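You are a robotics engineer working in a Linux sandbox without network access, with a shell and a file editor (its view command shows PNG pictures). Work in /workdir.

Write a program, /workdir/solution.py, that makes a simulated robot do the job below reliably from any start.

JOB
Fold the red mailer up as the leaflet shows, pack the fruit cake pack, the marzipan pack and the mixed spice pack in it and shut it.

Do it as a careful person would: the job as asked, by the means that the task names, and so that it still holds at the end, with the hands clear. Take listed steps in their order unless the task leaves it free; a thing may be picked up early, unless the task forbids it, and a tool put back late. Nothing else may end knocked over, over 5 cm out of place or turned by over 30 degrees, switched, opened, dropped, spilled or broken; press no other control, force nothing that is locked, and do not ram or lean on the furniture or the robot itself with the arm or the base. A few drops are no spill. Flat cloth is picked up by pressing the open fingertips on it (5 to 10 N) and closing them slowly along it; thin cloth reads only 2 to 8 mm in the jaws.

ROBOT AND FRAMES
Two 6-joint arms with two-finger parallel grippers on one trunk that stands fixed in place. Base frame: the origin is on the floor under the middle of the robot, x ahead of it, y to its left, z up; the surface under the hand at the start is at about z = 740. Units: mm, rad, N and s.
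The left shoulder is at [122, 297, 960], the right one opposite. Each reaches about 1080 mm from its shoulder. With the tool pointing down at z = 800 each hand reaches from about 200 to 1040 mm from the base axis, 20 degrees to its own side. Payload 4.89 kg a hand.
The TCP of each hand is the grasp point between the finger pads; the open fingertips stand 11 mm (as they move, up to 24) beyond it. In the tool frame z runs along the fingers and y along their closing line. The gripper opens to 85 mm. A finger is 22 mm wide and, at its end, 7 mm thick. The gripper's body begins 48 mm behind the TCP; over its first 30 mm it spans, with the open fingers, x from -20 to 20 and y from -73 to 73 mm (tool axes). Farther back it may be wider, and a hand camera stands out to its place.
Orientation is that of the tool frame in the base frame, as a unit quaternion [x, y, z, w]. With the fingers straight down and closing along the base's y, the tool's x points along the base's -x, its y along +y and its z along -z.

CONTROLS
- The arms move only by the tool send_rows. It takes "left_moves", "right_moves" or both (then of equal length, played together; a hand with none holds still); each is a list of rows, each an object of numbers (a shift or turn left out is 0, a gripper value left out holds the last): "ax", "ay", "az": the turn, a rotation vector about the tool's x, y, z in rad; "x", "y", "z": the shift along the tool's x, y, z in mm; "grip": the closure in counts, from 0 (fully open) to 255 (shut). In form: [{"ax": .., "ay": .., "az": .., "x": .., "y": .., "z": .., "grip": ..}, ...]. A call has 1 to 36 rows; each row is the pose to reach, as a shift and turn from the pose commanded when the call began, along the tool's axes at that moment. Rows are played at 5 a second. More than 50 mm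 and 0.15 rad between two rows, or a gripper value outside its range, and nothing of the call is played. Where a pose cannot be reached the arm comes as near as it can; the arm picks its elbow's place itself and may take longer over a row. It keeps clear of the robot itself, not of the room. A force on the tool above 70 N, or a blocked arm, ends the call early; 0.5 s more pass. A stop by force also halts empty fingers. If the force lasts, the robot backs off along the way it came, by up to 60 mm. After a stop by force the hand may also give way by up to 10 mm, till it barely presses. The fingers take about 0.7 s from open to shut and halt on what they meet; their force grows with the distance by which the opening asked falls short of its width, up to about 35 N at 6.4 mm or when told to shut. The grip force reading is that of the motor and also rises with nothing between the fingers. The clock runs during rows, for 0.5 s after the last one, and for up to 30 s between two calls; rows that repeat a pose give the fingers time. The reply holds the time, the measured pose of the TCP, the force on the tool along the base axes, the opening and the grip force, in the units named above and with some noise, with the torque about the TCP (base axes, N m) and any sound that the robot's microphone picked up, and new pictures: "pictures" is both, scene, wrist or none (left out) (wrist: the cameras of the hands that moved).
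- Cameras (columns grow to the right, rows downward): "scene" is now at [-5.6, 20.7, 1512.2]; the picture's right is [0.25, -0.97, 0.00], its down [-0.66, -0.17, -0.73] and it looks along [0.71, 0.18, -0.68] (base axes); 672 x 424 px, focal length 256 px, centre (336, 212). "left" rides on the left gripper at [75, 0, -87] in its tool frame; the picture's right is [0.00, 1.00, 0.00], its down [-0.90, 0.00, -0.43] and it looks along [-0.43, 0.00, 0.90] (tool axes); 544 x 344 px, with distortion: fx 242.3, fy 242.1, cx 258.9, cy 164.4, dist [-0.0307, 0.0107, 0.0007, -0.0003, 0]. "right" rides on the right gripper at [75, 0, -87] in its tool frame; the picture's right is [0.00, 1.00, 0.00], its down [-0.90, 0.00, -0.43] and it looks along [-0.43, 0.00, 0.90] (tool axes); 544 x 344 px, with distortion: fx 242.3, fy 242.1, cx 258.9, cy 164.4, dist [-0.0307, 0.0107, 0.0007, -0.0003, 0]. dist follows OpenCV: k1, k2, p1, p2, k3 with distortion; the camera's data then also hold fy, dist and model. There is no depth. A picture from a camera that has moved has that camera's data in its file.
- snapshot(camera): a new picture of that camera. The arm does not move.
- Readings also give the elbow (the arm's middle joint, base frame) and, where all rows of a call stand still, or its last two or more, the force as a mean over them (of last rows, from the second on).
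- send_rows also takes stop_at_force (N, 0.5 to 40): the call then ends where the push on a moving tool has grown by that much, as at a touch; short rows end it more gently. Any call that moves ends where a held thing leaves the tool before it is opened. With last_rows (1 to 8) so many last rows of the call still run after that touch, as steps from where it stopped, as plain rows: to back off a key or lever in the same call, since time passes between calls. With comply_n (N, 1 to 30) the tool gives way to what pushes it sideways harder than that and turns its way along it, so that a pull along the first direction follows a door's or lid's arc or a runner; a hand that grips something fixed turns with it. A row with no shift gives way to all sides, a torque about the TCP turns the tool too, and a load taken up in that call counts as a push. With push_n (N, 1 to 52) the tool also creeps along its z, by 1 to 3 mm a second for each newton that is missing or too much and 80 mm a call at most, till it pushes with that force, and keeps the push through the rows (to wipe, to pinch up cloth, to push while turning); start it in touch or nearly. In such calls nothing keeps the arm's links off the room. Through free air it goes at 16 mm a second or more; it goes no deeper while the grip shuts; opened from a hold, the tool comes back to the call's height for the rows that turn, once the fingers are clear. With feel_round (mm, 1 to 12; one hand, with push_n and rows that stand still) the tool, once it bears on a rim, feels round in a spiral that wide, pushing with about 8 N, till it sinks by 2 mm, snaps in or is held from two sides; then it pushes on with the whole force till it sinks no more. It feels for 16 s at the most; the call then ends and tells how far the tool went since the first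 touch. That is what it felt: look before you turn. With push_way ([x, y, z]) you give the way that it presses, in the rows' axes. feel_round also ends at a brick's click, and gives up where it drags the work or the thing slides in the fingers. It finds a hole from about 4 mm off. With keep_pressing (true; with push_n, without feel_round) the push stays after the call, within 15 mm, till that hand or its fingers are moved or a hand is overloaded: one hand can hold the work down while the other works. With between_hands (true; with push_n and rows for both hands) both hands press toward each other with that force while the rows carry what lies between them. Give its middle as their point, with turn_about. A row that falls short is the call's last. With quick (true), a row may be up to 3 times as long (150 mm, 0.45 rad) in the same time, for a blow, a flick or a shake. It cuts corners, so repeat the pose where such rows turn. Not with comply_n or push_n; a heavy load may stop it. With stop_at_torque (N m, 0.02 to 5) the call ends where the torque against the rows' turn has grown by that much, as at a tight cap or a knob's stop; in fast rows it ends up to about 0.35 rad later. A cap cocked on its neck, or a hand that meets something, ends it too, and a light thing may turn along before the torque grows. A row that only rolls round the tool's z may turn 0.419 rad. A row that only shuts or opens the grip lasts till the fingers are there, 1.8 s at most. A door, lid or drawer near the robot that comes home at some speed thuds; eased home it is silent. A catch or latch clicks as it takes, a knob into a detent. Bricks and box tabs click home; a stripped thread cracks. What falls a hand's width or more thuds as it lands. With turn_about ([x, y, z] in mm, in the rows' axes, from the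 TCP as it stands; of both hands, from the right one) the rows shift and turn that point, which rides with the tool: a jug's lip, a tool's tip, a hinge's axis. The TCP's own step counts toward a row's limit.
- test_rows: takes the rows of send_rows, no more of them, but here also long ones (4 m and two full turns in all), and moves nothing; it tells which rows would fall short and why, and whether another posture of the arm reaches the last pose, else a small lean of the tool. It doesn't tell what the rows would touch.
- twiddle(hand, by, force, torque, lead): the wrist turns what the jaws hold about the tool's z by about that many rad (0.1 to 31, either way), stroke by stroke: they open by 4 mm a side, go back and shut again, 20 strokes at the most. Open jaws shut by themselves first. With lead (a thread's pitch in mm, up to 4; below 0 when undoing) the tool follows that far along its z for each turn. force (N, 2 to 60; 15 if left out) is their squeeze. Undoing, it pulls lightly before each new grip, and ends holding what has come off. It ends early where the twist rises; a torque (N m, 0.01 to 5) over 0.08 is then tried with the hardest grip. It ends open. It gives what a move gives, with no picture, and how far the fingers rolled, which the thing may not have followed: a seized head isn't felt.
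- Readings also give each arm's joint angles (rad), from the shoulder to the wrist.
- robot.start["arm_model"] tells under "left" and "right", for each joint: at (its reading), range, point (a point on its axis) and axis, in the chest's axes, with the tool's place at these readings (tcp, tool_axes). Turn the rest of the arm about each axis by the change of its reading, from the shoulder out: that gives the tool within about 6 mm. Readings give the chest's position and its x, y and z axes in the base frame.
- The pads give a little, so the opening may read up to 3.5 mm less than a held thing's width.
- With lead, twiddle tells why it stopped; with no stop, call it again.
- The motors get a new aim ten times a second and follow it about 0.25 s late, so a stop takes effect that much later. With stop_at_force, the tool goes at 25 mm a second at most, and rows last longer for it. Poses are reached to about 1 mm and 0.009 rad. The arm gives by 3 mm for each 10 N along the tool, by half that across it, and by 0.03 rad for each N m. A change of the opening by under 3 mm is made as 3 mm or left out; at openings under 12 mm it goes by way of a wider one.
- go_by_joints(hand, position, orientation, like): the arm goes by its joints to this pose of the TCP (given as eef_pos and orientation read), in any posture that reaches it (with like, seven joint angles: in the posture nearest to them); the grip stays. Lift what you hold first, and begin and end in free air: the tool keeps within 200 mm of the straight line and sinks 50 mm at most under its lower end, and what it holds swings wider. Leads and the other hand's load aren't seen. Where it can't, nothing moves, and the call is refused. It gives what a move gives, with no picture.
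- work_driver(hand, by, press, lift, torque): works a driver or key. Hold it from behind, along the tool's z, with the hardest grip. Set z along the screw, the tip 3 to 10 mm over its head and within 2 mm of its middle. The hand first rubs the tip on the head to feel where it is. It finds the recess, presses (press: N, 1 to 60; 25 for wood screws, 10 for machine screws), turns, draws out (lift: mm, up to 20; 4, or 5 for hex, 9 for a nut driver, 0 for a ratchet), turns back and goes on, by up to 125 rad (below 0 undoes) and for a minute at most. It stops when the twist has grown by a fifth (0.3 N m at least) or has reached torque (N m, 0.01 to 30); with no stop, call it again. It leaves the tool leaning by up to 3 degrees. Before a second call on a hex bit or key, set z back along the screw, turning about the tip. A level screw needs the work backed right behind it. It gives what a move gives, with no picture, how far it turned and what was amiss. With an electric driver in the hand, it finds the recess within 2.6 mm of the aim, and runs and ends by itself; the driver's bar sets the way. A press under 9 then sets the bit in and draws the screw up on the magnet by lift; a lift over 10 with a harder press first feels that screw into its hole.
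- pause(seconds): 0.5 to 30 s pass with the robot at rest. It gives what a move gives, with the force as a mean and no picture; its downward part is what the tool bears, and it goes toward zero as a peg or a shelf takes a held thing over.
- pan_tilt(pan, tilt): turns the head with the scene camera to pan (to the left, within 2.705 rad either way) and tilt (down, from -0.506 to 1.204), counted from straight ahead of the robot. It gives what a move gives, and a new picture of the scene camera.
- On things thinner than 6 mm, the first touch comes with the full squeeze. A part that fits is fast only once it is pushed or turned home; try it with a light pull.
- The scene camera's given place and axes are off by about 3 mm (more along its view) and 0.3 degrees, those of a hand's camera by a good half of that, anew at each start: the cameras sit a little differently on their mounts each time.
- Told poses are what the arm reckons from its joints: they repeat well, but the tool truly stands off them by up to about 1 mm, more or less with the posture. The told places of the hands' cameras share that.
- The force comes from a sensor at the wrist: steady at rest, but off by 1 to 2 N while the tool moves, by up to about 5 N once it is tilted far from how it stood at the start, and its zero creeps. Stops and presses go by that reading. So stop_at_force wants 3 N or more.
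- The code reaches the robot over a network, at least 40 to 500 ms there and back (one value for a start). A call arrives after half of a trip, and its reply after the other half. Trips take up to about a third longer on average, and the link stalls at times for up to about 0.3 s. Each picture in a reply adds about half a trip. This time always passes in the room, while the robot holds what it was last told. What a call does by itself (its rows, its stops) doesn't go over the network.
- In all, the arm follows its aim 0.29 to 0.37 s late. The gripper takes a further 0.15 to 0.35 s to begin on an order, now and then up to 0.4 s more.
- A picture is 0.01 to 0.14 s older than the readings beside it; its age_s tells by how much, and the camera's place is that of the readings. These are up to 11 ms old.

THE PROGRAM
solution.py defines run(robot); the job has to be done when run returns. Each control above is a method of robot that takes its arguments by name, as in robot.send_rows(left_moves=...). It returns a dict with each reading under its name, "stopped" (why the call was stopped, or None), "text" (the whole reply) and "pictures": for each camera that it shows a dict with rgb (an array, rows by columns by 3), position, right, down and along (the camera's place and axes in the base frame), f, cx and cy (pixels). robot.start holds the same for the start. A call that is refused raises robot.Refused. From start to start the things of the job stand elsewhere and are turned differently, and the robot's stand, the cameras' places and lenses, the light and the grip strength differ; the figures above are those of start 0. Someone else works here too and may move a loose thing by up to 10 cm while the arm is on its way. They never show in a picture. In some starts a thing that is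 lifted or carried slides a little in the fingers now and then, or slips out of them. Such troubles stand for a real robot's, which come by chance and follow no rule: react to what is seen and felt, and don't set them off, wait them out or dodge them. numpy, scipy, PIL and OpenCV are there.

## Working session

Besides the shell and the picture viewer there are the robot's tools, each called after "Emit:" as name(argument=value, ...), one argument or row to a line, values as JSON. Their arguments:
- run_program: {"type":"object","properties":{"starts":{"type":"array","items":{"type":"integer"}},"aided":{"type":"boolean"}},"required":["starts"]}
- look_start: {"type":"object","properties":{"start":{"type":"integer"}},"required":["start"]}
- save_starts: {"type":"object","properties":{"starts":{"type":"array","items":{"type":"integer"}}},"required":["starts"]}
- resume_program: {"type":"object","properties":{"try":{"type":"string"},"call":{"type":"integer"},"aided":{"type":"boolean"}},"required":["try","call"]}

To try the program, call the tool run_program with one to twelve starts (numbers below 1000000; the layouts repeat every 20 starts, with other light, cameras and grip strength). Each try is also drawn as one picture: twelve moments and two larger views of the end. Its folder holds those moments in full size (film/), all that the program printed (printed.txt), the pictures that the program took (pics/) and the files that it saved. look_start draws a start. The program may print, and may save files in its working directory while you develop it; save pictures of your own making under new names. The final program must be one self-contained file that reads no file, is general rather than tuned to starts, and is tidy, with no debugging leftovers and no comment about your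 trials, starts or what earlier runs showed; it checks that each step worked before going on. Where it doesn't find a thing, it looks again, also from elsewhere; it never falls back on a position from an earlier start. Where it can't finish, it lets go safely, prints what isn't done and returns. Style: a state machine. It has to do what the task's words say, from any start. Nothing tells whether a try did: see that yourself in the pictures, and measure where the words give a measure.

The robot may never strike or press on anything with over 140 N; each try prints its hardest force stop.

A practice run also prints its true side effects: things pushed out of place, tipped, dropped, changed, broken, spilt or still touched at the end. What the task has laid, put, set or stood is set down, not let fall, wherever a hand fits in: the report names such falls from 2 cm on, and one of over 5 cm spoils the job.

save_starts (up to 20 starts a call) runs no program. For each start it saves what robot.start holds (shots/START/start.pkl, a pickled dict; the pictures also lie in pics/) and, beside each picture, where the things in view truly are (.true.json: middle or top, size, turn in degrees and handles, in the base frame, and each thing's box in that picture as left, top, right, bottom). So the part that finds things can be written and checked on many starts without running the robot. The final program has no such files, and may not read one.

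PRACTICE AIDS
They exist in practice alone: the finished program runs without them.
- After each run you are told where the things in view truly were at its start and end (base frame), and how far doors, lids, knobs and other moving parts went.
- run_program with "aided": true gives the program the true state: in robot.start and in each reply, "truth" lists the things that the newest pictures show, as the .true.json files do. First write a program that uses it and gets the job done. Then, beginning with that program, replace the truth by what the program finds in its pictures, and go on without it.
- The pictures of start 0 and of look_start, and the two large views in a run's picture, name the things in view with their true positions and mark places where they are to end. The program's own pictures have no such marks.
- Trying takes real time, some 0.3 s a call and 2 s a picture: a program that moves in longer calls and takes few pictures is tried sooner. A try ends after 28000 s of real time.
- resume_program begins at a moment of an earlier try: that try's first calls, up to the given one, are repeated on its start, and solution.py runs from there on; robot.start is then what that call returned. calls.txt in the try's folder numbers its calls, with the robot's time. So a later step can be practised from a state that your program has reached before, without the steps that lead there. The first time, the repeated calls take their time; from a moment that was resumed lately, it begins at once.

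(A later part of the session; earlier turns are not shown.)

```bash
cd /workdir; ls; wc -l src/*.py
```

```text
MUJOCO_LOG.TXT
__pycache__
dev
g1.txt
g2.txt
m.png
m_scene.png
pics
runs
shots
solution.py
src
src_old
start0
v1.png
v2.png
  292 src/a_rig.py
  109 src/b_model.py
  311 src/c_see.py
  110 src/d_cell.py
  250 src/e_fold.py
  297 src/f_pack.py
  122 src/g_lid.py
  348 src/h_job.py
 1839 total
```

```bash
cd /workdir; cat src/f_pack.py
```

```text
# For each pack: where it is set down in the mailer, where it is pushed from there, and its turn.
STOWAGE = {SPICE: ((24, -12), (56, -12), 90), MARZIPAN: ((-14, 0), (-14, 32), 0), CAKE: ((-23, -15), (-23, -15), 0)}
# Other places that the fingers get at, for when a pack has fallen into the mailer and lies in the way.
SPARE_STOWAGE = [((u, v), (u, v), crosswise) for crosswise in (0, 90) for u in range(-28, 29, 7) for v in (-2, 3)]


class Grasp:
    """A way to hold a pack: where the camera points seen from its length, and the tilt towards the camera."""

    def __init__(self, hand, camera, tilt):
        self.hand, self.camera, self.tilt = hand, camera, tilt

    def span(self, pack):
        return pack.size[1] if self.camera % 180 == 0 else pack.size[0]

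    def opening(self, pack):
        return min(85.0, self.span(pack) + 26)

    def height(self, pack):
        """How far above the pack's underside the fingertips stand. The cake is held high, to clear the front wall."""
        return (19.0 if pack.name == CAKE and not self.tilt else 6.0) + FACE * np.sin(np.radians(self.tilt))

    def pose(self, pack):
        """The pose in which the fingertips stand beside the pack."""
        camera, height = heading(pack.yaw + self.camera), self.height(pack)
        axes = tool(camera, camera, self.tilt)
        tips = pack.foot + UP * height - camera * np.tan(np.radians(self.tilt)) * (pack.size[2] - height) / 2
        return Pose(tips + axes[:, 2] * draw_back(self.span(pack)), axes)


class EndGrasp(Grasp):
    """A grasp on the near end of a pack, with the hand askew towards the arm. The pack turns as the fingers shut."""

    def __init__(self, hand, camera, askew):
        super().__init__(hand, camera, 42)
        self.askew = askew

    def opening(self, pack):
        return min(85.0, super().opening(pack) + abs(self.askew) / 2)

    def point(self, pack):
        return pack.foot + heading(pack.yaw + self.camera) * (pack.size[0] / 2 - 12 - abs(self.askew) / 3)

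    def turned(self, pack):
        point = self.point(pack)
        return Pack(pack.name, point + turn(UP, self.askew) @ (pack.foot - point), pack.yaw + self.askew)

    def pose(self, pack):
        axes = super().pose(self.turned(pack)).axes
        return Pose(self.point(pack) + UP * self.height(pack) + axes[:, 2] * draw_back(self.span(pack)), axes)


class Packer(Workplace):
    """The moves that handle the packs."""

    def neighbours(self, pack):
        return [other_pack.sheets()[0][0] for other_pack in self.packs.values() if other_pack.name != pack.name]

    def homes(self, pack):
        """For each hand, the nearer one first, the way from a pack to the foot of its arm."""
        return sorted(((hand, self.rig.arm[hand].foot - pack.foot) for hand in HANDS),
                      key=lambda home: np.linalg.norm(home[1][:2]))

    def possible(self, pack, grasps, bend):
        """Those of the grasps that the arms can take, with the fingers clear of the other packs and the mailer."""
        neighbours = room(footprint(self.neighbours(pack)) == 0)
        walls = room(footprint([corners for corners in self.box.corners() if corners[:, 2].max() > TABLE + 35]) == 0)
        for grasp in grasps:
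            pose = grasp.pose(pack)
            fingers, knuckles = ([pose.tip + pose.axes[:, 1] * sign * (grasp.opening(pack) / 2 + out)
                                  for sign in (1, -1)] for out in (4, 22))
            if (min(lookup(neighbours, fingers).min(), lookup(walls, knuckles).min()) >= 15
                    and self.suits(grasp.hand, pose, bend) and self.suits(grasp.hand, pose.moved(UP * 70), bend - 0.15)):
                yield grasp

    def grasps(self, pack, for_packing=False):
        """The grasps by which a pack can be lifted, the better ones first."""
        tilts = (0,) if for_packing else (0, 20, 32, 42)
        ways = (0,) if for_packing or pack.name == CAKE else (0, 90)
        return self.possible(pack, [Grasp(hand, way + 180 * (heading(pack.yaw + way) @ home < 0), tilt)
                                    for tilt in tilts for way in ways for hand, home in self.homes(pack)], 0.35)

    def end_grasps(self, pack):
        grasps = []
        for hand, home in self.homes(pack):
            camera = 180 * (heading(pack.yaw) @ home < 0)
            grasps.append(EndGrasp(hand, camera, np.clip(wrap(bearing(home) - pack.yaw - camera), -35, 35)))
        return self.possible(pack, grasps, 0.2)

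    def close_look(self, name, grasp):
        """Finds a pack again from right above it."""
        before, clearance = self.packs[name], 240 if self.box.folds["back wall"] > 20 else 130
        for height in (110, 190):
            hover = self.rig.arm[grasp.hand].raised(grasp.pose(before), TABLE + height)
            views = self.look({grasp.hand: hover.gripping(counts(grasp.opening(before)))}, clearance, "wrist")
            if self.spot_pack(name, views, before.foot):
                break
            clearance = 0
        else:
            self.search(name)
            raise Setback(f"the {name} was not where it had been")
        pack = self.packs[name]
        pack.yaw = before.yaw + wrap(pack.yaw - before.yaw, 180)
        if np.linalg.norm(pack.foot - before.foot) > 30 or abs(pack.yaw - before.yaw) > 25:
            raise Setback(f"the {name} has been moved")
        return pack

    def pinch(self, name, grasp):
        """Shuts the fingers gently on a pack. Gives the pack as it was seen, and the pose of the hand."""
        rig, hand = self.rig, grasp.hand
        self.make_way(other(hand))
        pack = self.close_look(name, grasp)
        pose, span = grasp.pose(pack), grasp.span(pack)
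        rig.move(hand, pose.moved(UP * 55), pose.moved(UP * 32))
        if not rig.move(hand, pose, step=8, stop_at_force=5):
            raise Setback(f"the fingers met the {name}")
        rig.move(hand, pose.gripping(counts(span - 2.3)), dwell=5)
        if abs(rig.width(hand) - span) > 3 or rig.reply[hand + "_finger_force"] < 2:
            rig.move(hand, pose.gripping(counts(grasp.opening(pack))), dwell=3)
            raise Setback(f"the {name} is not in the fingers")
        return pack, pose

    def take(self, name, grasp):
        pack, pose = self.pinch(name, grasp)
        self.held, self.trail = (pack, grasp), []
        self.rig.move(grasp.hand, pose.moved(UP * 36), step=15)

    def tow(self, name, grasp):
        """Turns a pack by its end, and draws it towards the arm as far as the table is bare."""
        rig, hand = self.rig, grasp.hand
        pack, pose = self.pinch(name, grasp)
        pack, home = grasp.turned(pack), level(rig.arm[hand].foot - pack.foot)
        bare = (footprint(self.box.corners() + self.neighbours(pack)) == 0) & (self.table.inside > 10)
        shifts = [np.zeros(3)]
        for swing in range(-60, 61, 20):
            steps = [heading(bearing(home) + swing) * length for length in range(10, 81, 10)]
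            shifts += takewhile(lambda step: bare[footprint([pack.sheets()[0][0] + step]) > 0].all(), steps)
        shift = max(shifts, key=lambda step: step @ home)
        rig.move(hand, pose.moved(shift), step=10, dwell=1)
        self.packs[name] = Pack(name, pack.foot + shift, pack.yaw)
        self.release(hand, grasp.span(pack) + 14)

    def below_hand(self):
        """Where the pack in the hand would stand if it went straight down."""
        pack, grasp = self.held
        now = self.rig.measured(grasp.hand)
        return Pack(pack.name, (*now.tip[:2], TABLE), bearing(now.axes[:, 1]) + 90 - grasp.camera)

    def still_held(self):
        if self.held and self.rig.reply[self.held[1].hand + "_finger_force"] < 1.5:
            self.packs[self.held[0].name], self.held = self.below_hand(), None
        return self.held is not None

    def convey(self, path, **options):
        """Carries the pack through these poses, and keeps them in mind for the way back."""
        pack, grasp = self.held
        self.trail += [self.rig.aim[grasp.hand], *path]
        self.rig.move(grasp.hand, *path, step=35, **options)
        if not self.still_held():
            raise Setback(f"the {pack.name} has slipped out")

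    def set_down(self, place, tolerance=14.0):
        """Lowers the pack from over that place until it stands, and lets go of it."""
        rig, grasp = self.rig, self.held[1]
        pose = grasp.pose(place)
        rig.move(grasp.hand, pose.moved(-UP * 0.5), step=5, stop_at_force=4)
        now = rig.aim[grasp.hand]
        if now.tip[2] > pose.tip[2] + tolerance:
            raise Setback(f"something is under the {place.name}")
        rig.move(grasp.hand, now.gripping(counts(grasp.span(place) + 5)), dwell=3)
        self.held, self.packs[place.name] = None, place
        rig.reach(grasp.hand, now.moved(UP * 30), now.moved(UP * 68), step=25)

    def put_back(self):
        """Takes the pack back the way it came, unless that has failed already, and sets it down."""
        hand, trail, self.trail = self.held[1].hand, self.trail, []
        if trail:
            now, points = self.rig.aim[hand], np.array([pose.tip[:2] for pose in trail])
            gaps = np.linalg.norm(points - now.tip[:2], axis=1)
            leg = np.argmin(gaps[:-1] + gaps[1:] - np.linalg.norm(np.diff(points, axis=0), axis=1))
            self.rig.move(hand, now.moved(UP * max(0.0, trail[leg].tip[2] - now.tip[2])), *trail[leg::-1], step=35)
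        self.set_down(self.below_hand(), np.inf)

    def parking(self, pack, grasp, free):
        """The nearest of the free places at which the pack can be set down, and picked up again for packing."""
        arm, free = self.rig.arm[grasp.hand], np.min([free, self.table.inside - 12, self.table.clear - 30], axis=0)
        free -= pack.radius
        for other_pack in self.packs.values():
            if other_pack.name != pack.name:
                free = np.minimum(free, distance_to(other_pack.foot) - 125)
        cells = PLAN[(free > 0) & (distance_to(arm.foot) < 850) & (distance_to(arm.foot) > 450)][::3]
        costs = (np.linalg.norm(cells - pack.foot[:2], axis=1) + 0.5 * np.linalg.norm(cells - self.spot[:2], axis=1)
                 + 8 * np.maximum(pack.radius + 55 - lookup(self.table.inside, cells), 0))
        for cell in cells[np.argsort(costs)][::5][:60]:
            place = Pack(pack.name, (*cell, TABLE), bearing(arm.foot[:2] - cell) - grasp.camera)
            if self.suits(grasp.hand, grasp.pose(place), 0.5) and any(self.grasps(place, for_packing=True)):
                return place
        return None

    def park(self, name, free):
        """Moves a pack, low over the table, to a place at which the plan of free room has enough of it.

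        One that cannot be lifted where it lies is only drawn nearer.
        """
        for grasp in self.grasps(self.packs[name]):
            place = self.parking(self.packs[name], grasp, free)
            if place:
                self.take(name, grasp)
                above = grasp.pose(place).moved(UP * (36 if self.box.folds["front wall"] < 20 else 70))
                self.convey(self.rig.route(grasp.hand, above, above.tip[2] - TABLE))
                self.set_down(place)
                return
        grasp = next(self.end_grasps(self.packs[name]), None)
        if grasp is None:
            raise Trouble(f"the {name} cannot be moved to a free place")
        self.tow(name, grasp)

    def pile(self, centre, yaw, length, width):
        """How high the packs in the mailer stand within that rectangle."""
        ring, height = cv2.boxPoints((centre[:2], (length, width), yaw)), TABLE + CARD
        for name in self.packed:
            top = self.packs[name].sheets()[0][0]
            if cv2.intersectConvexConvex(ring, np.float32(top[:, :2]))[0] > 0:
                height = max(height, top[0, 2])
        return height

    def berth(self, name, grasp):
        """The place in the mailer for a pack, and the point to which it is pushed from there."""
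        box, (length, width, tall), options = self.box, PACK_SIZES[name], []
        for start, goal, crosswise in [STOWAGE[name], *SPARE_STOWAGE]:
            camera = box.way(0, -1) if crosswise else box.way(side_of(grasp.hand), 0)
            place = Pack(name, box.at(*start), bearing(camera) - grasp.camera)
            floor = place.foot[2] = self.pile(place.foot, place.yaw, length + 4, width + 4)
            borne = all(self.pile(place.foot + 7 * heading(angle), 0, 1, 1) == floor for angle in range(0, 360, 60))
            fingers = self.pile(place.foot, place.yaw, 2 * FACE + 2, width + 22) < floor + grasp.height(place)
            if borne and fingers and floor + tall < TABLE + WALL_HEIGHT - 3:
                free = self.pile(box.at(*goal), place.yaw, length, width) == floor == TABLE + CARD
                options.append((floor, place, box.at(*goal) if free else place.foot))
        if not options:
            raise Trouble(f"there is no room left for the {name}")
        return min(options, key=lambda option: option[0])[1:]

    def stow(self, grasp, place):
        """Takes a pack round the side of the mailer, under the lid's flaps, and sets it down inside."""
        self.take(place.name, grasp)
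        rig, box, hand, pose = self.rig, self.box, grasp.hand, grasp.pose(place)
        (u, v), (far, deep) = box.local(place.foot), box.local(self.packs[place.name].foot)
        side = np.sign(far)

        def over(at_u, at_v, height):
            return pose.moved(box.at(at_u, at_v, height) - place.foot)

        if abs(far) < 230:
            self.convey([rig.aim[hand].moved(box.at(side * 230, deep) - box.at(far, deep))])
        self.convey([*rig.route(hand, over(side * 190, -45, 39), 0), over(side * 165, -45, 80), over(u, -45, 80),
                     over(u, v, 80)], dwell=1, pictures="wrist")
        shift = self.slide_in_fingers(place, TABLE + 80)
        if np.linalg.norm(shift) > 13:
            raise Setback(f"the {place.name} is not held by its middle")
        rig.move(hand, rig.aim[hand].moved(-shift))
        self.set_down(Pack(place.name, place.foot - shift, place.yaw))
        self.packs[place.name] = place

    def slide_in_fingers(self, place, height):
        """How far the pack, held at that height over its place, sits off the middle of the fingers."""
        seen = find_pack(self.views(), place.name, distance_to(place.foot) < 90, height, place.foot)
        along = heading(place.yaw)
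        return along * (0.0 if seen is None else (seen.foot - place.foot) @ along)

    def nudge(self, hand, pack, goal, gap):
        """Pushes a pack along the floor, to where the open fingers would not fit between it and the wall."""
        rig, box = self.rig, self.box
        sideways = abs(heading(pack.yaw) @ box.way(0, 1)) > 0.7
        way = box.way(1, 0) if sideways else box.way(0, 1)
        behind = pack.foot - way * (pack.size[1] / 2 + FACE) + UP * 5
        first = Pose(behind - way * gap, tool(box.way(0, -1)), counts(0 if sideways else 26))
        last = first.moved(way * (gap + way @ (goal - pack.foot)))
        rig.reach(hand, *[first.moved(UP * 66)] * 4, first.moved(UP * 26))
        if rig.move(hand, first, step=5, stop_at_force=4):
            rig.move(hand, last, last, last.moved(-way * 4), step=7)
            self.packs[pack.name] = Pack(pack.name, goal + UP * CARD, pack.yaw)
        rig.reach(hand, rig.aim[hand].moved(UP * 66), step=25)

    def spot_inside(self, hand, name):
        """Looks into the mailer from straight above. Tells whether the pack is seen there."""
        rig, box, before = self.rig, self.box, self.packs[name]
        now = rig.aim[hand]
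        if np.linalg.norm(box.local(now.tip)) < HALF_LENGTH:
            rig.move(hand, now.moved(box.way(0, -1) * max(0.0, box.local(now.tip)[1] + 45)))
        views = self.look({hand: Pose(box.at(0, -45, 170), tool(box.way(side_of(hand), 0)), OPEN)}, 170, "wrist")
        pack = find_pack(views, name, footprint(box.corners()[:1]) > 0, max(before.foot[2], TABLE + CARD), before.foot)
        if pack is None or np.any(np.abs(box.local(pack.foot)) > (HALF_LENGTH - 15, HALF_WIDTH - 10)):
            return False
        self.packs[name] = pack
        return True
```

```bash
cd /workdir; cat src/h_job.py; cat src/d_cell.py
```

```text
def work_spot(table, arms):
    """The place on the table at which both arms have the most room round the mailer."""
    right, left = (distance_to(arms[hand].foot) for hand in ("right", "left"))
    margin = np.min([table.inside - 95, (865 - right) / 2, (left - 570) / 2, (735 - left) / 2,
                     (table.clear - 310) / 2], axis=0)
    score = np.minimum(margin, 12) - distance_to(vec(690, 160)) / 20
    return vec(*PLAN[np.unravel_index(score.argmax(), score.shape)], TABLE)


def carry_stages(box, centre, yaw, table):
    """Places that lead the mailer to a new one: the short or the long way round, whichever keeps off the leaflet."""
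    short = wrap(yaw - box.yaw)
    share = np.linspace(0.0, 1.0, 13)
    early, late = np.minimum(2 * share, 1), np.maximum(2 * share - 1, 0)
    options = []
    for turning in (short, short - 360 * np.sign(short)):
        for delay, (moves, turns) in enumerate(((share, share), (early, late), (late, early))):
            stages = [box.placed(box.centre + (centre - box.centre) * moved, box.yaw + turning * turned)
                      for moved, turned in zip(moves, turns)]
            gaps = np.array([lookup(table.clear, np.vstack(stage.corners())).min() for stage in stages])
            options.append((np.maximum(50 - gaps, 0).sum() + abs(turning) / 4 + 5 * delay, stages))
    return min(options, key=lambda option: option[0])[1]


class Job(Closer, Packer):
    """The state machine. Each state does one step, checks it, and names the state that follows."""

    # For each state: how often it may be entered, and what is left undone if the job ends there.
    STATES = {
        "survey": (3, "finding the mailer and the packs"),
        "clear_table": (22, "making room round the mailer"),
        "fetch": (9, "drawing the mailer within reach"),
        "front_wall": (14, "folding the front wall"),
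        "move_to_spot": (6, "moving the mailer to the work spot"),
        "back_wall": (6, "folding the back wall"),
        "turn_to_front": (5, "turning the mailer to the front"),
        "ears": (7, "folding the ears"),
        "outer_walls": (8, "raising the outer walls"),
        "inner_walls": (6, "locking the inner walls"),
        "lid_flaps": (9, "folding the lid's wings and tuck flap"),
        "pack": (14, "packing"),
        "shut": (4, "shutting the lid"),
    }

    def __init__(self, robot):
        super().__init__(robot)
        self.state = "survey"
        self.worked = set()    # the ears that a finger has been over
        self.locked = []       # the sides whose tabs have clicked home

    def run(self):
        visits, shaken = Counter(), False
        while self.state != "done":
            visits[self.state] += 1
            limit, step = self.STATES[self.state]
            try:
                if visits[self.state] > limit:
                    raise Trouble("it did not work in several attempts")
                if shaken:
                    self.recover()
                self.state, shaken = getattr(self, self.state)(), False
            except (Setback, self.rig.robot.Refused) as setback:
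                print(f"Setback in {step}: {setback}")
                shaken = True
            except Trouble as trouble:
                self.give_up(trouble)
                return
        print("The mailer is folded, packed and shut.")

    def withdraw(self):
        """Sets down what is held, and lifts both hands off the work."""
        rig = self.rig
        if self.still_held():
            self.put_back()
        for hand in HANDS:
            if rig.measured(hand).tip[2] < TABLE + 190:
                self.release(hand, 60 if rig.width(hand) > 0.8 else 0)

    def recover(self):
        self.withdraw()
        if self.box:
            self.spot_packs(self.observe())

    def give_up(self, trouble):
        steps = [step for _, step in self.STATES.values()][list(self.STATES).index(self.state):]
        print(f"Stopped because {trouble}. Not done: {', '.join(steps)}.")
        try:
            self.withdraw()
            for hand in HANDS:
                self.make_way(hand)
        except (Setback, self.rig.robot.Refused) as setback:
            print(f"The hands could not be drawn back all the way: {setback}")

    def spot_packs(self, views):
        """Notes where the views show loose packs to have been moved to."""
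        for name, before in list(self.packs.items()):
            if name not in self.packed and self.spot_pack(name, views, before.foot):
                if np.linalg.norm(self.packs[name].foot - before.foot) < 20:
                    self.packs[name] = before

    def at_spot(self, yaw):
        return np.linalg.norm(self.box.centre - self.spot) < 25 and abs(wrap(self.box.yaw - yaw)) < 8

    def within_reach(self, least):
        """The nearest place, at least that far off, at which the hands get at the front wall."""
        box, towards = self.box, bearing(self.spot - self.box.centre)
        for length in range(least, 320, 20):
            for swing in (0, -20, 20, -40, 40, -60, 60) if length else (0,):
                place = box.placed(box.centre + heading(towards + swing) * length, box.yaw)
                steady = lookup(self.table.inside, [place.centre, place.at(0, 52)]).min() > 70
                if (steady or not length) and self.front_wall_plan(place):
                    return place
        raise Trouble("there is no place at which both hands reach the front wall")

    def elbow_room(self):
        """For each cell of the plan, how far it is from where the mailer and the hands will pass."""
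        start = self.within_reach(0) if self.box.folds["front wall"] < 68 else self.box
        stages = [self.box, *carry_stages(start, self.spot, LID_TO_RIGHT, self.table)]
        swept = footprint([corners for stage in stages for corners in stage.corners()])
        return np.minimum(room(swept == 0) - 40, distance_to(self.spot) - 262)

    def confirm(self, hand):
        """Makes sure that the mailer was not moved while the other hand went to hold it."""
        before = self.box
        self.observe([hand])
        shift = np.linalg.norm(self.box.centre - before.centre) + 2 * abs(wrap(self.box.yaw - before.yaw))
        if shift > 14:
            raise Setback("the mailer has been moved")
        if shift < 5:
            self.box = before

    def over_tray(self, name):
        return np.all(np.abs(self.box.local(self.packs[name].foot)) < (HALF_LENGTH + 10, HALF_WIDTH + 10))

    def is_packed(self, hand, name):
        """Checks on a pack that was set down in the mailer. If it is not seen there, the table is looked over for it."""
        inside = self.packs[name]
        if not self.spot_inside(hand, name):
            if self.spot_pack(name, self.observe()) and not self.over_tray(name):
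                return False
            self.packs[name] = inside
            self.make_way(other(hand))
            self.spot_inside(hand, name)
        return True

    def survey(self):
        views = self.views(self.rig.robot.start)
        box, support = find_blank(views)
        for pan in (0.5, 0.0, -0.4):
            if support > 0.8:
                break
            for hand in HANDS:
                self.make_way(hand)
            views += self.views(self.rig.robot.pan_tilt(pan=pan, tilt=0.75))
            box, support = find_blank(views)
        if support <= 0.8:
            raise Trouble("the flat mailer is nowhere to be seen")
        self.table, self.box = Table(views), box
        self.spot = work_spot(self.table, self.rig.arm)
        views += self.observe()
        for name in PACK_SIZES:
            if not self.spot_pack(name, views):
                self.search(name)
        return "clear_table"

    def clear_table(self):
        """Parks the packs that lie in the way or out of easy reach."""
        gap = self.elbow_room()
        for name, pack in self.packs.items():
            if lookup(gap, pack.sheets()[0][0]).min() < 0 or not any(self.grasps(pack, for_packing=True)):
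                self.park(name, gap - 8)
                self.spot_packs(self.observe())
                return "clear_table"
        return "front_wall" if self.box.folds["front wall"] < 68 and self.box.folds["back wall"] < 20 else "move_to_spot"

    def fetch(self):
        shift = self.within_reach(20).centre - self.box.centre
        self.make_way("right")
        self.drag(unit(shift) * min(np.linalg.norm(shift) + 12, 70))
        self.spot_packs(self.observe())
        return "clear_table"

    def front_wall(self):
        plan = self.front_wall_plan(self.box)
        if plan is None:
            return "fetch"
        hand, axes, holder = plan
        self.hold(other(hand), holder, 35)
        self.confirm(hand)
        self.expected = {"front wall": 85, "left front ear": -16, "right front ear": -16}
        self.fold_front_wall(hand, axes)
        self.let_go(other(hand))
        self.spot_packs(self.observe())
        return "clear_table"

    def move_to_spot(self):
        if self.at_spot(LID_TO_RIGHT):
            return "back_wall"
        self.make_way("right")
        self.carry(carry_stages(self.box, self.spot, LID_TO_RIGHT, self.table))
        self.spot_packs(self.observe())
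        return "clear_table"

    def back_wall(self):
        angle = self.box.folds["back wall"]
        if angle > 62:
            return "turn_to_front"
        if not self.at_spot(LID_TO_RIGHT):
            return "move_to_spot"
        if angle < 24:
            self.expected = {"back wall": 38, "front wall": 77}
            self.crease_back_wall()
        else:
            self.expected = {"back wall": 74, "lid": -27}
            self.fold_back_wall()
        self.observe()
        return "back_wall"

    def turn_to_front(self):
        if self.at_spot(FRONT_FACING):
            return "ears"
        self.make_way("right")
        self.carry(carry_stages(self.box, self.spot, FRONT_FACING, self.table))
        self.observe()
        return "turn_to_front"

    def ears(self):
        for hand in ("right", "left"):
            ends = [end for end in ("back", "front")
                    if (hand, end) not in self.worked or self.box.folds[f"{hand} {end} ear"] < 76]
            if ends:
                self.hold_base(other(hand))
                for end in ends:
                    self.expected[f"{hand} {end} ear"] = 92
                    self.fold_ear(hand, end)
                    self.worked.add((hand, end))
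                self.let_go(other(hand))
                self.observe()
                return "ears"
        return "outer_walls"

    def outer_walls(self):
        for hand in ("left", "right"):
            if self.box.folds[f"{hand} outer wall"] < 35:
                self.hold_base(other(hand))
                self.expected = {f"{hand} outer wall": 52, f"{hand} inner wall": 21}
                self.raise_side(hand)
                self.let_go(other(hand))
                self.observe()
                return "outer_walls"
        return "inner_walls"

    def lock(self, hand):
        """Rolls one side in, and notes that its panels stand square if its tabs click."""
        panels = [f"{hand} {name}" for name in ("outer wall", "wall top", "inner wall", "front ear", "back ear")]
        self.expected = dict(zip(panels, (85, 55, 100)))
        if not self.roll_side(hand, not self.locked):
            raise Setback(f"the tabs of the {hand} wall did not click")
        square = dict.fromkeys([*panels, "front wall", "back wall"], 90.0)
        self.box, self.expected = self.box.folded(square), {}
        self.springy = [name for name in self.springy if name not in square]
        self.locked.append(hand)

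    def inner_walls(self):
        if len(self.locked) == 2:
            return "lid_flaps"
        if self.locked:
            self.steady("right")
        else:
            self.square_walls("left")
            self.lock("right")
            self.rig.reach("left", self.rig.aim["left"].moved(UP * 80), loose=True)
            self.observe(["left"])
        self.lock("left")
        for hand in HANDS:
            self.release(hand, 36)
        self.observe()
        return "inner_walls"

    def lid_flaps(self):
        folds = self.box.folds
        hand = next((hand for hand in ("right", "left") if folds[f"{hand} lid wing"] < 78), None)
        if hand:
            self.hold_floor(other(hand))
            self.expected = {f"{hand} lid wing": 88}
            if folds[f"{hand} lid wing"] < 40:
                self.swing_wing(hand)
            self.squeeze_wing(hand)
        elif folds["tuck flap"] < 48:
            hand = "left"
            self.hold_floor(other(hand))
            self.expected = {"tuck flap": 64}
            self.fold_tuck(hand)
        else:
            return "pack"
        self.rig.reach(hand, *self.rig.route(hand, self.lookout(hand), 200))
        self.let_go(other(hand))
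        self.spot_packs(self.observe())
        return "lid_flaps"

    def pack(self):
        name = next((name for name in STOWAGE if name not in self.packed), None)
        if name is None:
            self.observe()
            return "shut"
        if name not in self.packs:
            self.search(name)
        if self.over_tray(name):
            self.make_way("left")
            if self.spot_inside("right", name):    # it slipped out over the mailer
                self.packed.append(name)
            else:
                self.search(name)
            return "pack"
        grasp = next(self.grasps(self.packs[name], for_packing=True), None)
        if grasp is None:
            self.park(name, distance_to(self.spot) - 230)
            return "pack"
        place, goal = self.berth(name, grasp)
        self.stow(grasp, place)
        self.packed.append(name)
        way = level(goal - place.foot) if np.linalg.norm((goal - place.foot)[:2]) > 1 else np.zeros(3)
        for gap in (6, 11, 15):
            if not self.is_packed(grasp.hand, name):
                self.packed.remove(name)
                break
            if way @ (goal - self.packs[name].foot) < 9:
                break
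            self.nudge(grasp.hand, self.packs[name], goal, gap)
        return "pack"

    def shut(self):
        if self.box.folds["lid"] < 72:
            self.steady("right")
            self.expected = {"lid": 90, "tuck flap": 90}
            self.close_lid("left")
            self.let_go("right")
        level_with_walls = self.press_lid("left")
        self.rig.wait(5.0)
        self.expected["lid"] = 90
        self.observe()
        return "done" if level_with_walls and self.box.folds["lid"] > 80 else "shut"


def run(robot):
    Job(robot).run()


FRONT_FACING = -79.0    # the mailer's yaw at which both arms get at it alike
LID_TO_RIGHT = 165.0    # its yaw while the back wall is folded


def own_side(hand):
    return heading(FRONT_FACING) * side_of(hand)


def leaning(way, tilt):
    """Tool axes that lean out that way, with the camera on the upper side."""
    return tool(-way, way, tilt)


def arc(length, out, angle):
    return length * (out * np.cos(np.radians(angle)) + UP * np.sin(np.radians(angle)))


class Workplace:
    """What is known of the table and the things on it, and the looks that keep it up to date."""

    def __init__(self, robot):
        self.rig = Rig(robot)
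        self.table = self.box = self.spot = self.held = None
        self.packs, self.packed = {}, []
        self.trail = []      # the poses through which the held pack has been carried
        self.springy = []    # creases that have been bent and are not locked
        self.expected = {}   # creases that are being worked, with the angles at which they should come to rest

    def suits(self, hand, pose, bend=0.3):
        """Tells whether the arm reaches this pose, and keeps off the leaflet and the wall behind the table in it."""
        arm, table = self.rig.arm[hand], self.table
        if lookup(table.clear, pose.wrist) < 110 or not arm.reaches(pose, bend):
            return False
        return (arm.forward(arm.solve(pose))[2][:, :2] @ table.back).max() < table.depth - 140

    def lookout(self, hand, distance=200.0):
        """Pose from which the hand's camera has the whole mailer in view."""
        home = level(self.rig.arm[hand].foot - self.box.centre)
        for tilt in (60, 45, 30):
            for share in np.linspace(0.0, 1.0, 7):
                out = unit(own_side(hand) * (1 - share) + home * share)
                pose = Pose(self.box.centre + out * distance * tilt / 60 + UP * (140 + distance - tilt),
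                            leaning(out, tilt), OPEN)
                if self.suits(hand, pose, 0.5):
                    return pose
        return self.resting(hand)

    def resting(self, hand):
        return Pose(self.rig.arm[hand].foot + vec(430, 60 * side_of(hand), TABLE + 260), tool(vec(-1, 0, 0)))

    def make_way(self, hand):
        if np.linalg.norm(self.rig.aim[hand].tip - self.resting(hand).tip) > 20:
            self.rig.reach(hand, *self.rig.route(hand, self.resting(hand), 230))

    def release(self, hand, opening):
        rig = self.rig
        rig.move(hand, rig.aim[hand].moved(UP * 2).gripping(counts(opening)), dwell=3, loose=True)
        rig.reach(hand, rig.measured(hand).backed(30).moved(UP * 70), loose=True)

    def views(self, reply=None):
        return [View(picture) for picture in (reply or self.rig.reply)["pictures"].values()]

    def look(self, poses, height=200.0, pictures="both"):
        """Takes each of these hands to its pose, and gives the views from there."""
        rig = self.rig
        rig.play({hand: rig.route(hand, pose, height) for hand, pose in poses.items()}, dwell=2, pictures=pictures)
        for hand in poses:
            rig.trim(hand)
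        return self.views()

    def measure(self, views, anywhere=False):
        """Fits the mailer to the views. Tells whether they bear the fit out."""
        box, support = fit_mailer(views, self.box.folded(self.expected), self.springy, list(self.expected), anywhere)
        if support < 0.7:
            return False
        self.box, self.springy, self.expected = box, list(dict.fromkeys([*self.springy, *self.expected])), {}
        return True

    def observe(self, hands=HANDS):
        """Measures the mailer's place and creases anew, from farther back if need be."""
        for distance in (200.0, 290.0):
            views = self.look({hand: self.lookout(hand, distance) for hand in hands})
            if self.measure(views) or self.measure(views, anywhere=True):
                return views
        raise Setback("the mailer is not made out")

    def spot_pack(self, name, views, near=None):
        """Looks for a pack on the table, near a point if one is given. Tells whether it is found."""
        area = (self.table.inside > 0) & (self.table.clear > 0)
        if name == CAKE:    # the floor and the leaflet are as pale as it is
            views = [view.hiding((self.table.inside < 30) | (self.table.clear < 15)) for view in views]
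        pack = find_pack(views, name, area if near is None else area & (distance_to(near) < 170), likely=near)
        if pack is not None:
            self.packs[name] = pack
        return pack is not None

    def search(self, name):
        """Looks over the table for a pack, from one place after another."""
        self.packs.pop(name, None)
        for hand, x, y in (("left", 700, 600), ("right", 620, -120), ("left", 760, 250), ("left", 560, 100),
                           ("left", 860, 500), ("right", 800, -200)):
            home = level(self.rig.arm[hand].foot - vec(x, y, 0))
            pose = Pose((x, y, TABLE + 280), tool(home, home, 10), OPEN)
            if self.suits(hand, pose):
                self.make_way(other(hand))
                if self.spot_pack(name, self.look({hand: pose}, 280)):
                    return
        raise Trouble(f"the {name} is nowhere to be seen")
```

```bash
cd /workdir; cat dev/g.sh; time bash dev/g.sh 2>&1 | tail -50
```

```text
cd /workdir; (python3 dev/ghost.py 0 1 2 3 4 5 6 7 8 9 > g1.txt 2>&1 &  python3 dev/ghost.py 10 11 12 13 14 15 16 17 18 19 > g2.txt 2>&1; wait); cat g1.txt g2.txt | grep -v '^The mailer' | sed "s/'arms -5 lid_flaps.fold_tuck.fork',\?//; s/'right wall [456][0-9] lid_flaps.squeeze_wing',\?//" | grep -v '^ *\[ *\]$' | cut -c1-300
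Stopped because it did not work in several attempts. Not done: moving the mailer to the work spot, folding the back wall, turning the mailer to the front, folding the ears, raising the outer walls, locking the inner walls, folding the lid's wings and tuck flap, packing, shutting the lid.
13 W [620. 200.] frui:l180/42>[895. 560.]e46 marz:l180/0>[ 690. -150.]e179 mixe:l180/0>[ 565. -170.]e77 | 277s 98 calls 14 looks cpu 3
Setback in moving the mailer to the work spot: the front wall is not in the fingers
Setback in moving the mailer to the work spot: the front wall is not in the fingers
Setback in moving the mailer to the work spot: the front wall is not in the fingers
Setback in moving the mailer to the work spot: the front wall is not in the fingers
Setback in moving the mailer to the work spot: the front wall is not in the fingers
Setback in moving the mailer to the work spot: the front wall is not in the fingers
Stopped because it did not work in several attempts. Not done: moving the mailer to the work spot, folding the back wall, turning the mailer to the front, folding the ears, raising the outer walls, locking the inner walls, folding the lid's wings and tuck flap, packing, shutting the lid.
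14 W [655. 170.] frui:l0/0>[385. -50.]e61 marz:l0/0>[ 465. -155.]e80 mixe:l0/0>[ 600. -195.]e158 | 273s 96 calls 14 looks cpu 3
Setback in moving the mailer to the work spot: the front wall is not in the fingers
Setback in moving the mailer to the work spot: the front wall is not in the fingers
Setback in moving the mailer to the work spot: the front wall is not in the fingers
Setback in moving the mailer to the work spot: the front wall is not in the fingers
Setback in moving the mailer to the work spot: the front wall is not in the fingers
Setback in moving the mailer to the work spot: the front wall is not in the fingers
Stopped because it did not work in several attempts. Not done: moving the mailer to the work spot, folding the back wall, turning the mailer to the front, folding the ears, raising the outer walls, locking the inner walls, folding the lid's wings and tuck flap, packing, shutting the lid.
15 W [660. 165.] frui:l180/42>[415. -80.]e81 marz:l0/0>[ 585. -245.]e98 mixe:r0/0>[ 700. -195.]e201 | 269s 96 calls 14 looks cpu 3
Setback in moving the mailer to the work spot: the front wall is not in the fingers
Setback in moving the mailer to the work spot: the front wall is not in the fingers
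Setback in moving the mailer to the work spot: the front wall is not in the fingers
Setback in moving the mailer to the work spot: the front wall is not in the fingers
Setback in moving the mailer to the work spot: the front wall is not in the fingers
Setback in moving the mailer to the work spot: the front wall is not in the fingers
Stopped because it did not work in several attempts. Not done: moving the mailer to the work spot, folding the back wall, turning the mailer to the front, folding the ears, raising the outer walls, locking the inner walls, folding the lid's wings and tuck flap, packing, shutting the lid.
16 W [685. 140.] marz:r180/0>[ 790. -210.]e75 mixe:l180/0>[865. 590.]e265 drag70 drag52 | 273s 96 calls 14 looks cpu 7
Setback in moving the mailer to the work spot: the front wall is not in the fingers
Setback in moving the mailer to the work spot: the front wall is not in the fingers
Setback in moving the mailer to the work spot: the front wall is not in the fingers
Setback in moving the mailer to the work spot: the front wall is not in the fingers
Setback in moving the mailer to the work spot: the front wall is not in the fingers
Setback in moving the mailer to the work spot: the front wall is not in the fingers
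Stopped because it did not work in several attempts. Not done: moving the mailer to the work spot, folding the back wall, turning the mailer to the front, folding the ears, raising the outer walls, locking the inner walls, folding the lid's wings and tuck flap, packing, shutting the lid.
17 W [685. 140.] marz:r180/20>[ 855. -125.]e169 mixe:l0/0>[905. 495.]e295 | 249s 84 calls 12 looks cpu 3
Setback in moving the mailer to the work spot: the front wall is not in the fingers
Setback in moving the mailer to the work spot: the front wall is not in the fingers
Setback in moving the mailer to the work spot: the front wall is not in the fingers
Setback in moving the mailer to the work spot: the front wall is not in the fingers
Setback in moving the mailer to the work spot: the front wall is not in the fingers
Setback in moving the mailer to the work spot: the front wall is not in the fingers
Stopped because it did not work in several attempts. Not done: moving the mailer to the work spot, folding the back wall, turning the mailer to the front, folding the ears, raising the outer walls, locking the inner walls, folding the lid's wings and tuck flap, packing, shutting the lid.
18 W [655. 170.] frui:l180/20>[ 580. -210.]e98 marz:l180/0>[420. -70.]e88 mixe:l0/0>[ 455. -195.]e21 | 273s 95 calls 14 looks cpu 3
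Setback in moving the mailer to the work spot: the front wall is not in the fingers
Setback in moving the mailer to the work spot: the front wall is not in the fingers
Setback in moving the mailer to the work spot: the front wall is not in the fingers
Setback in moving the mailer to the work spot: the front wall is not in the fingers
Setback in moving the mailer to the work spot: the front wall is not in the fingers
Setback in moving the mailer to the work spot: the front wall is not in the fingers
Stopped because it did not work in several attempts. Not done: moving the mailer to the work spot, folding the back wall, turning the mailer to the front, folding the ears, raising the outer walls, locking the inner walls, folding the lid's wings and tuck flap, packing, shutting the lid.
19 W [685. 140.] marz:l180/20>[825. 495.]e215 mixe:r0/0>[ 750. -220.]e70 | 225s 81 calls 12 looks cpu 2
real	0m54.026s
user	1m28.963s
sys	0m0.746s
```

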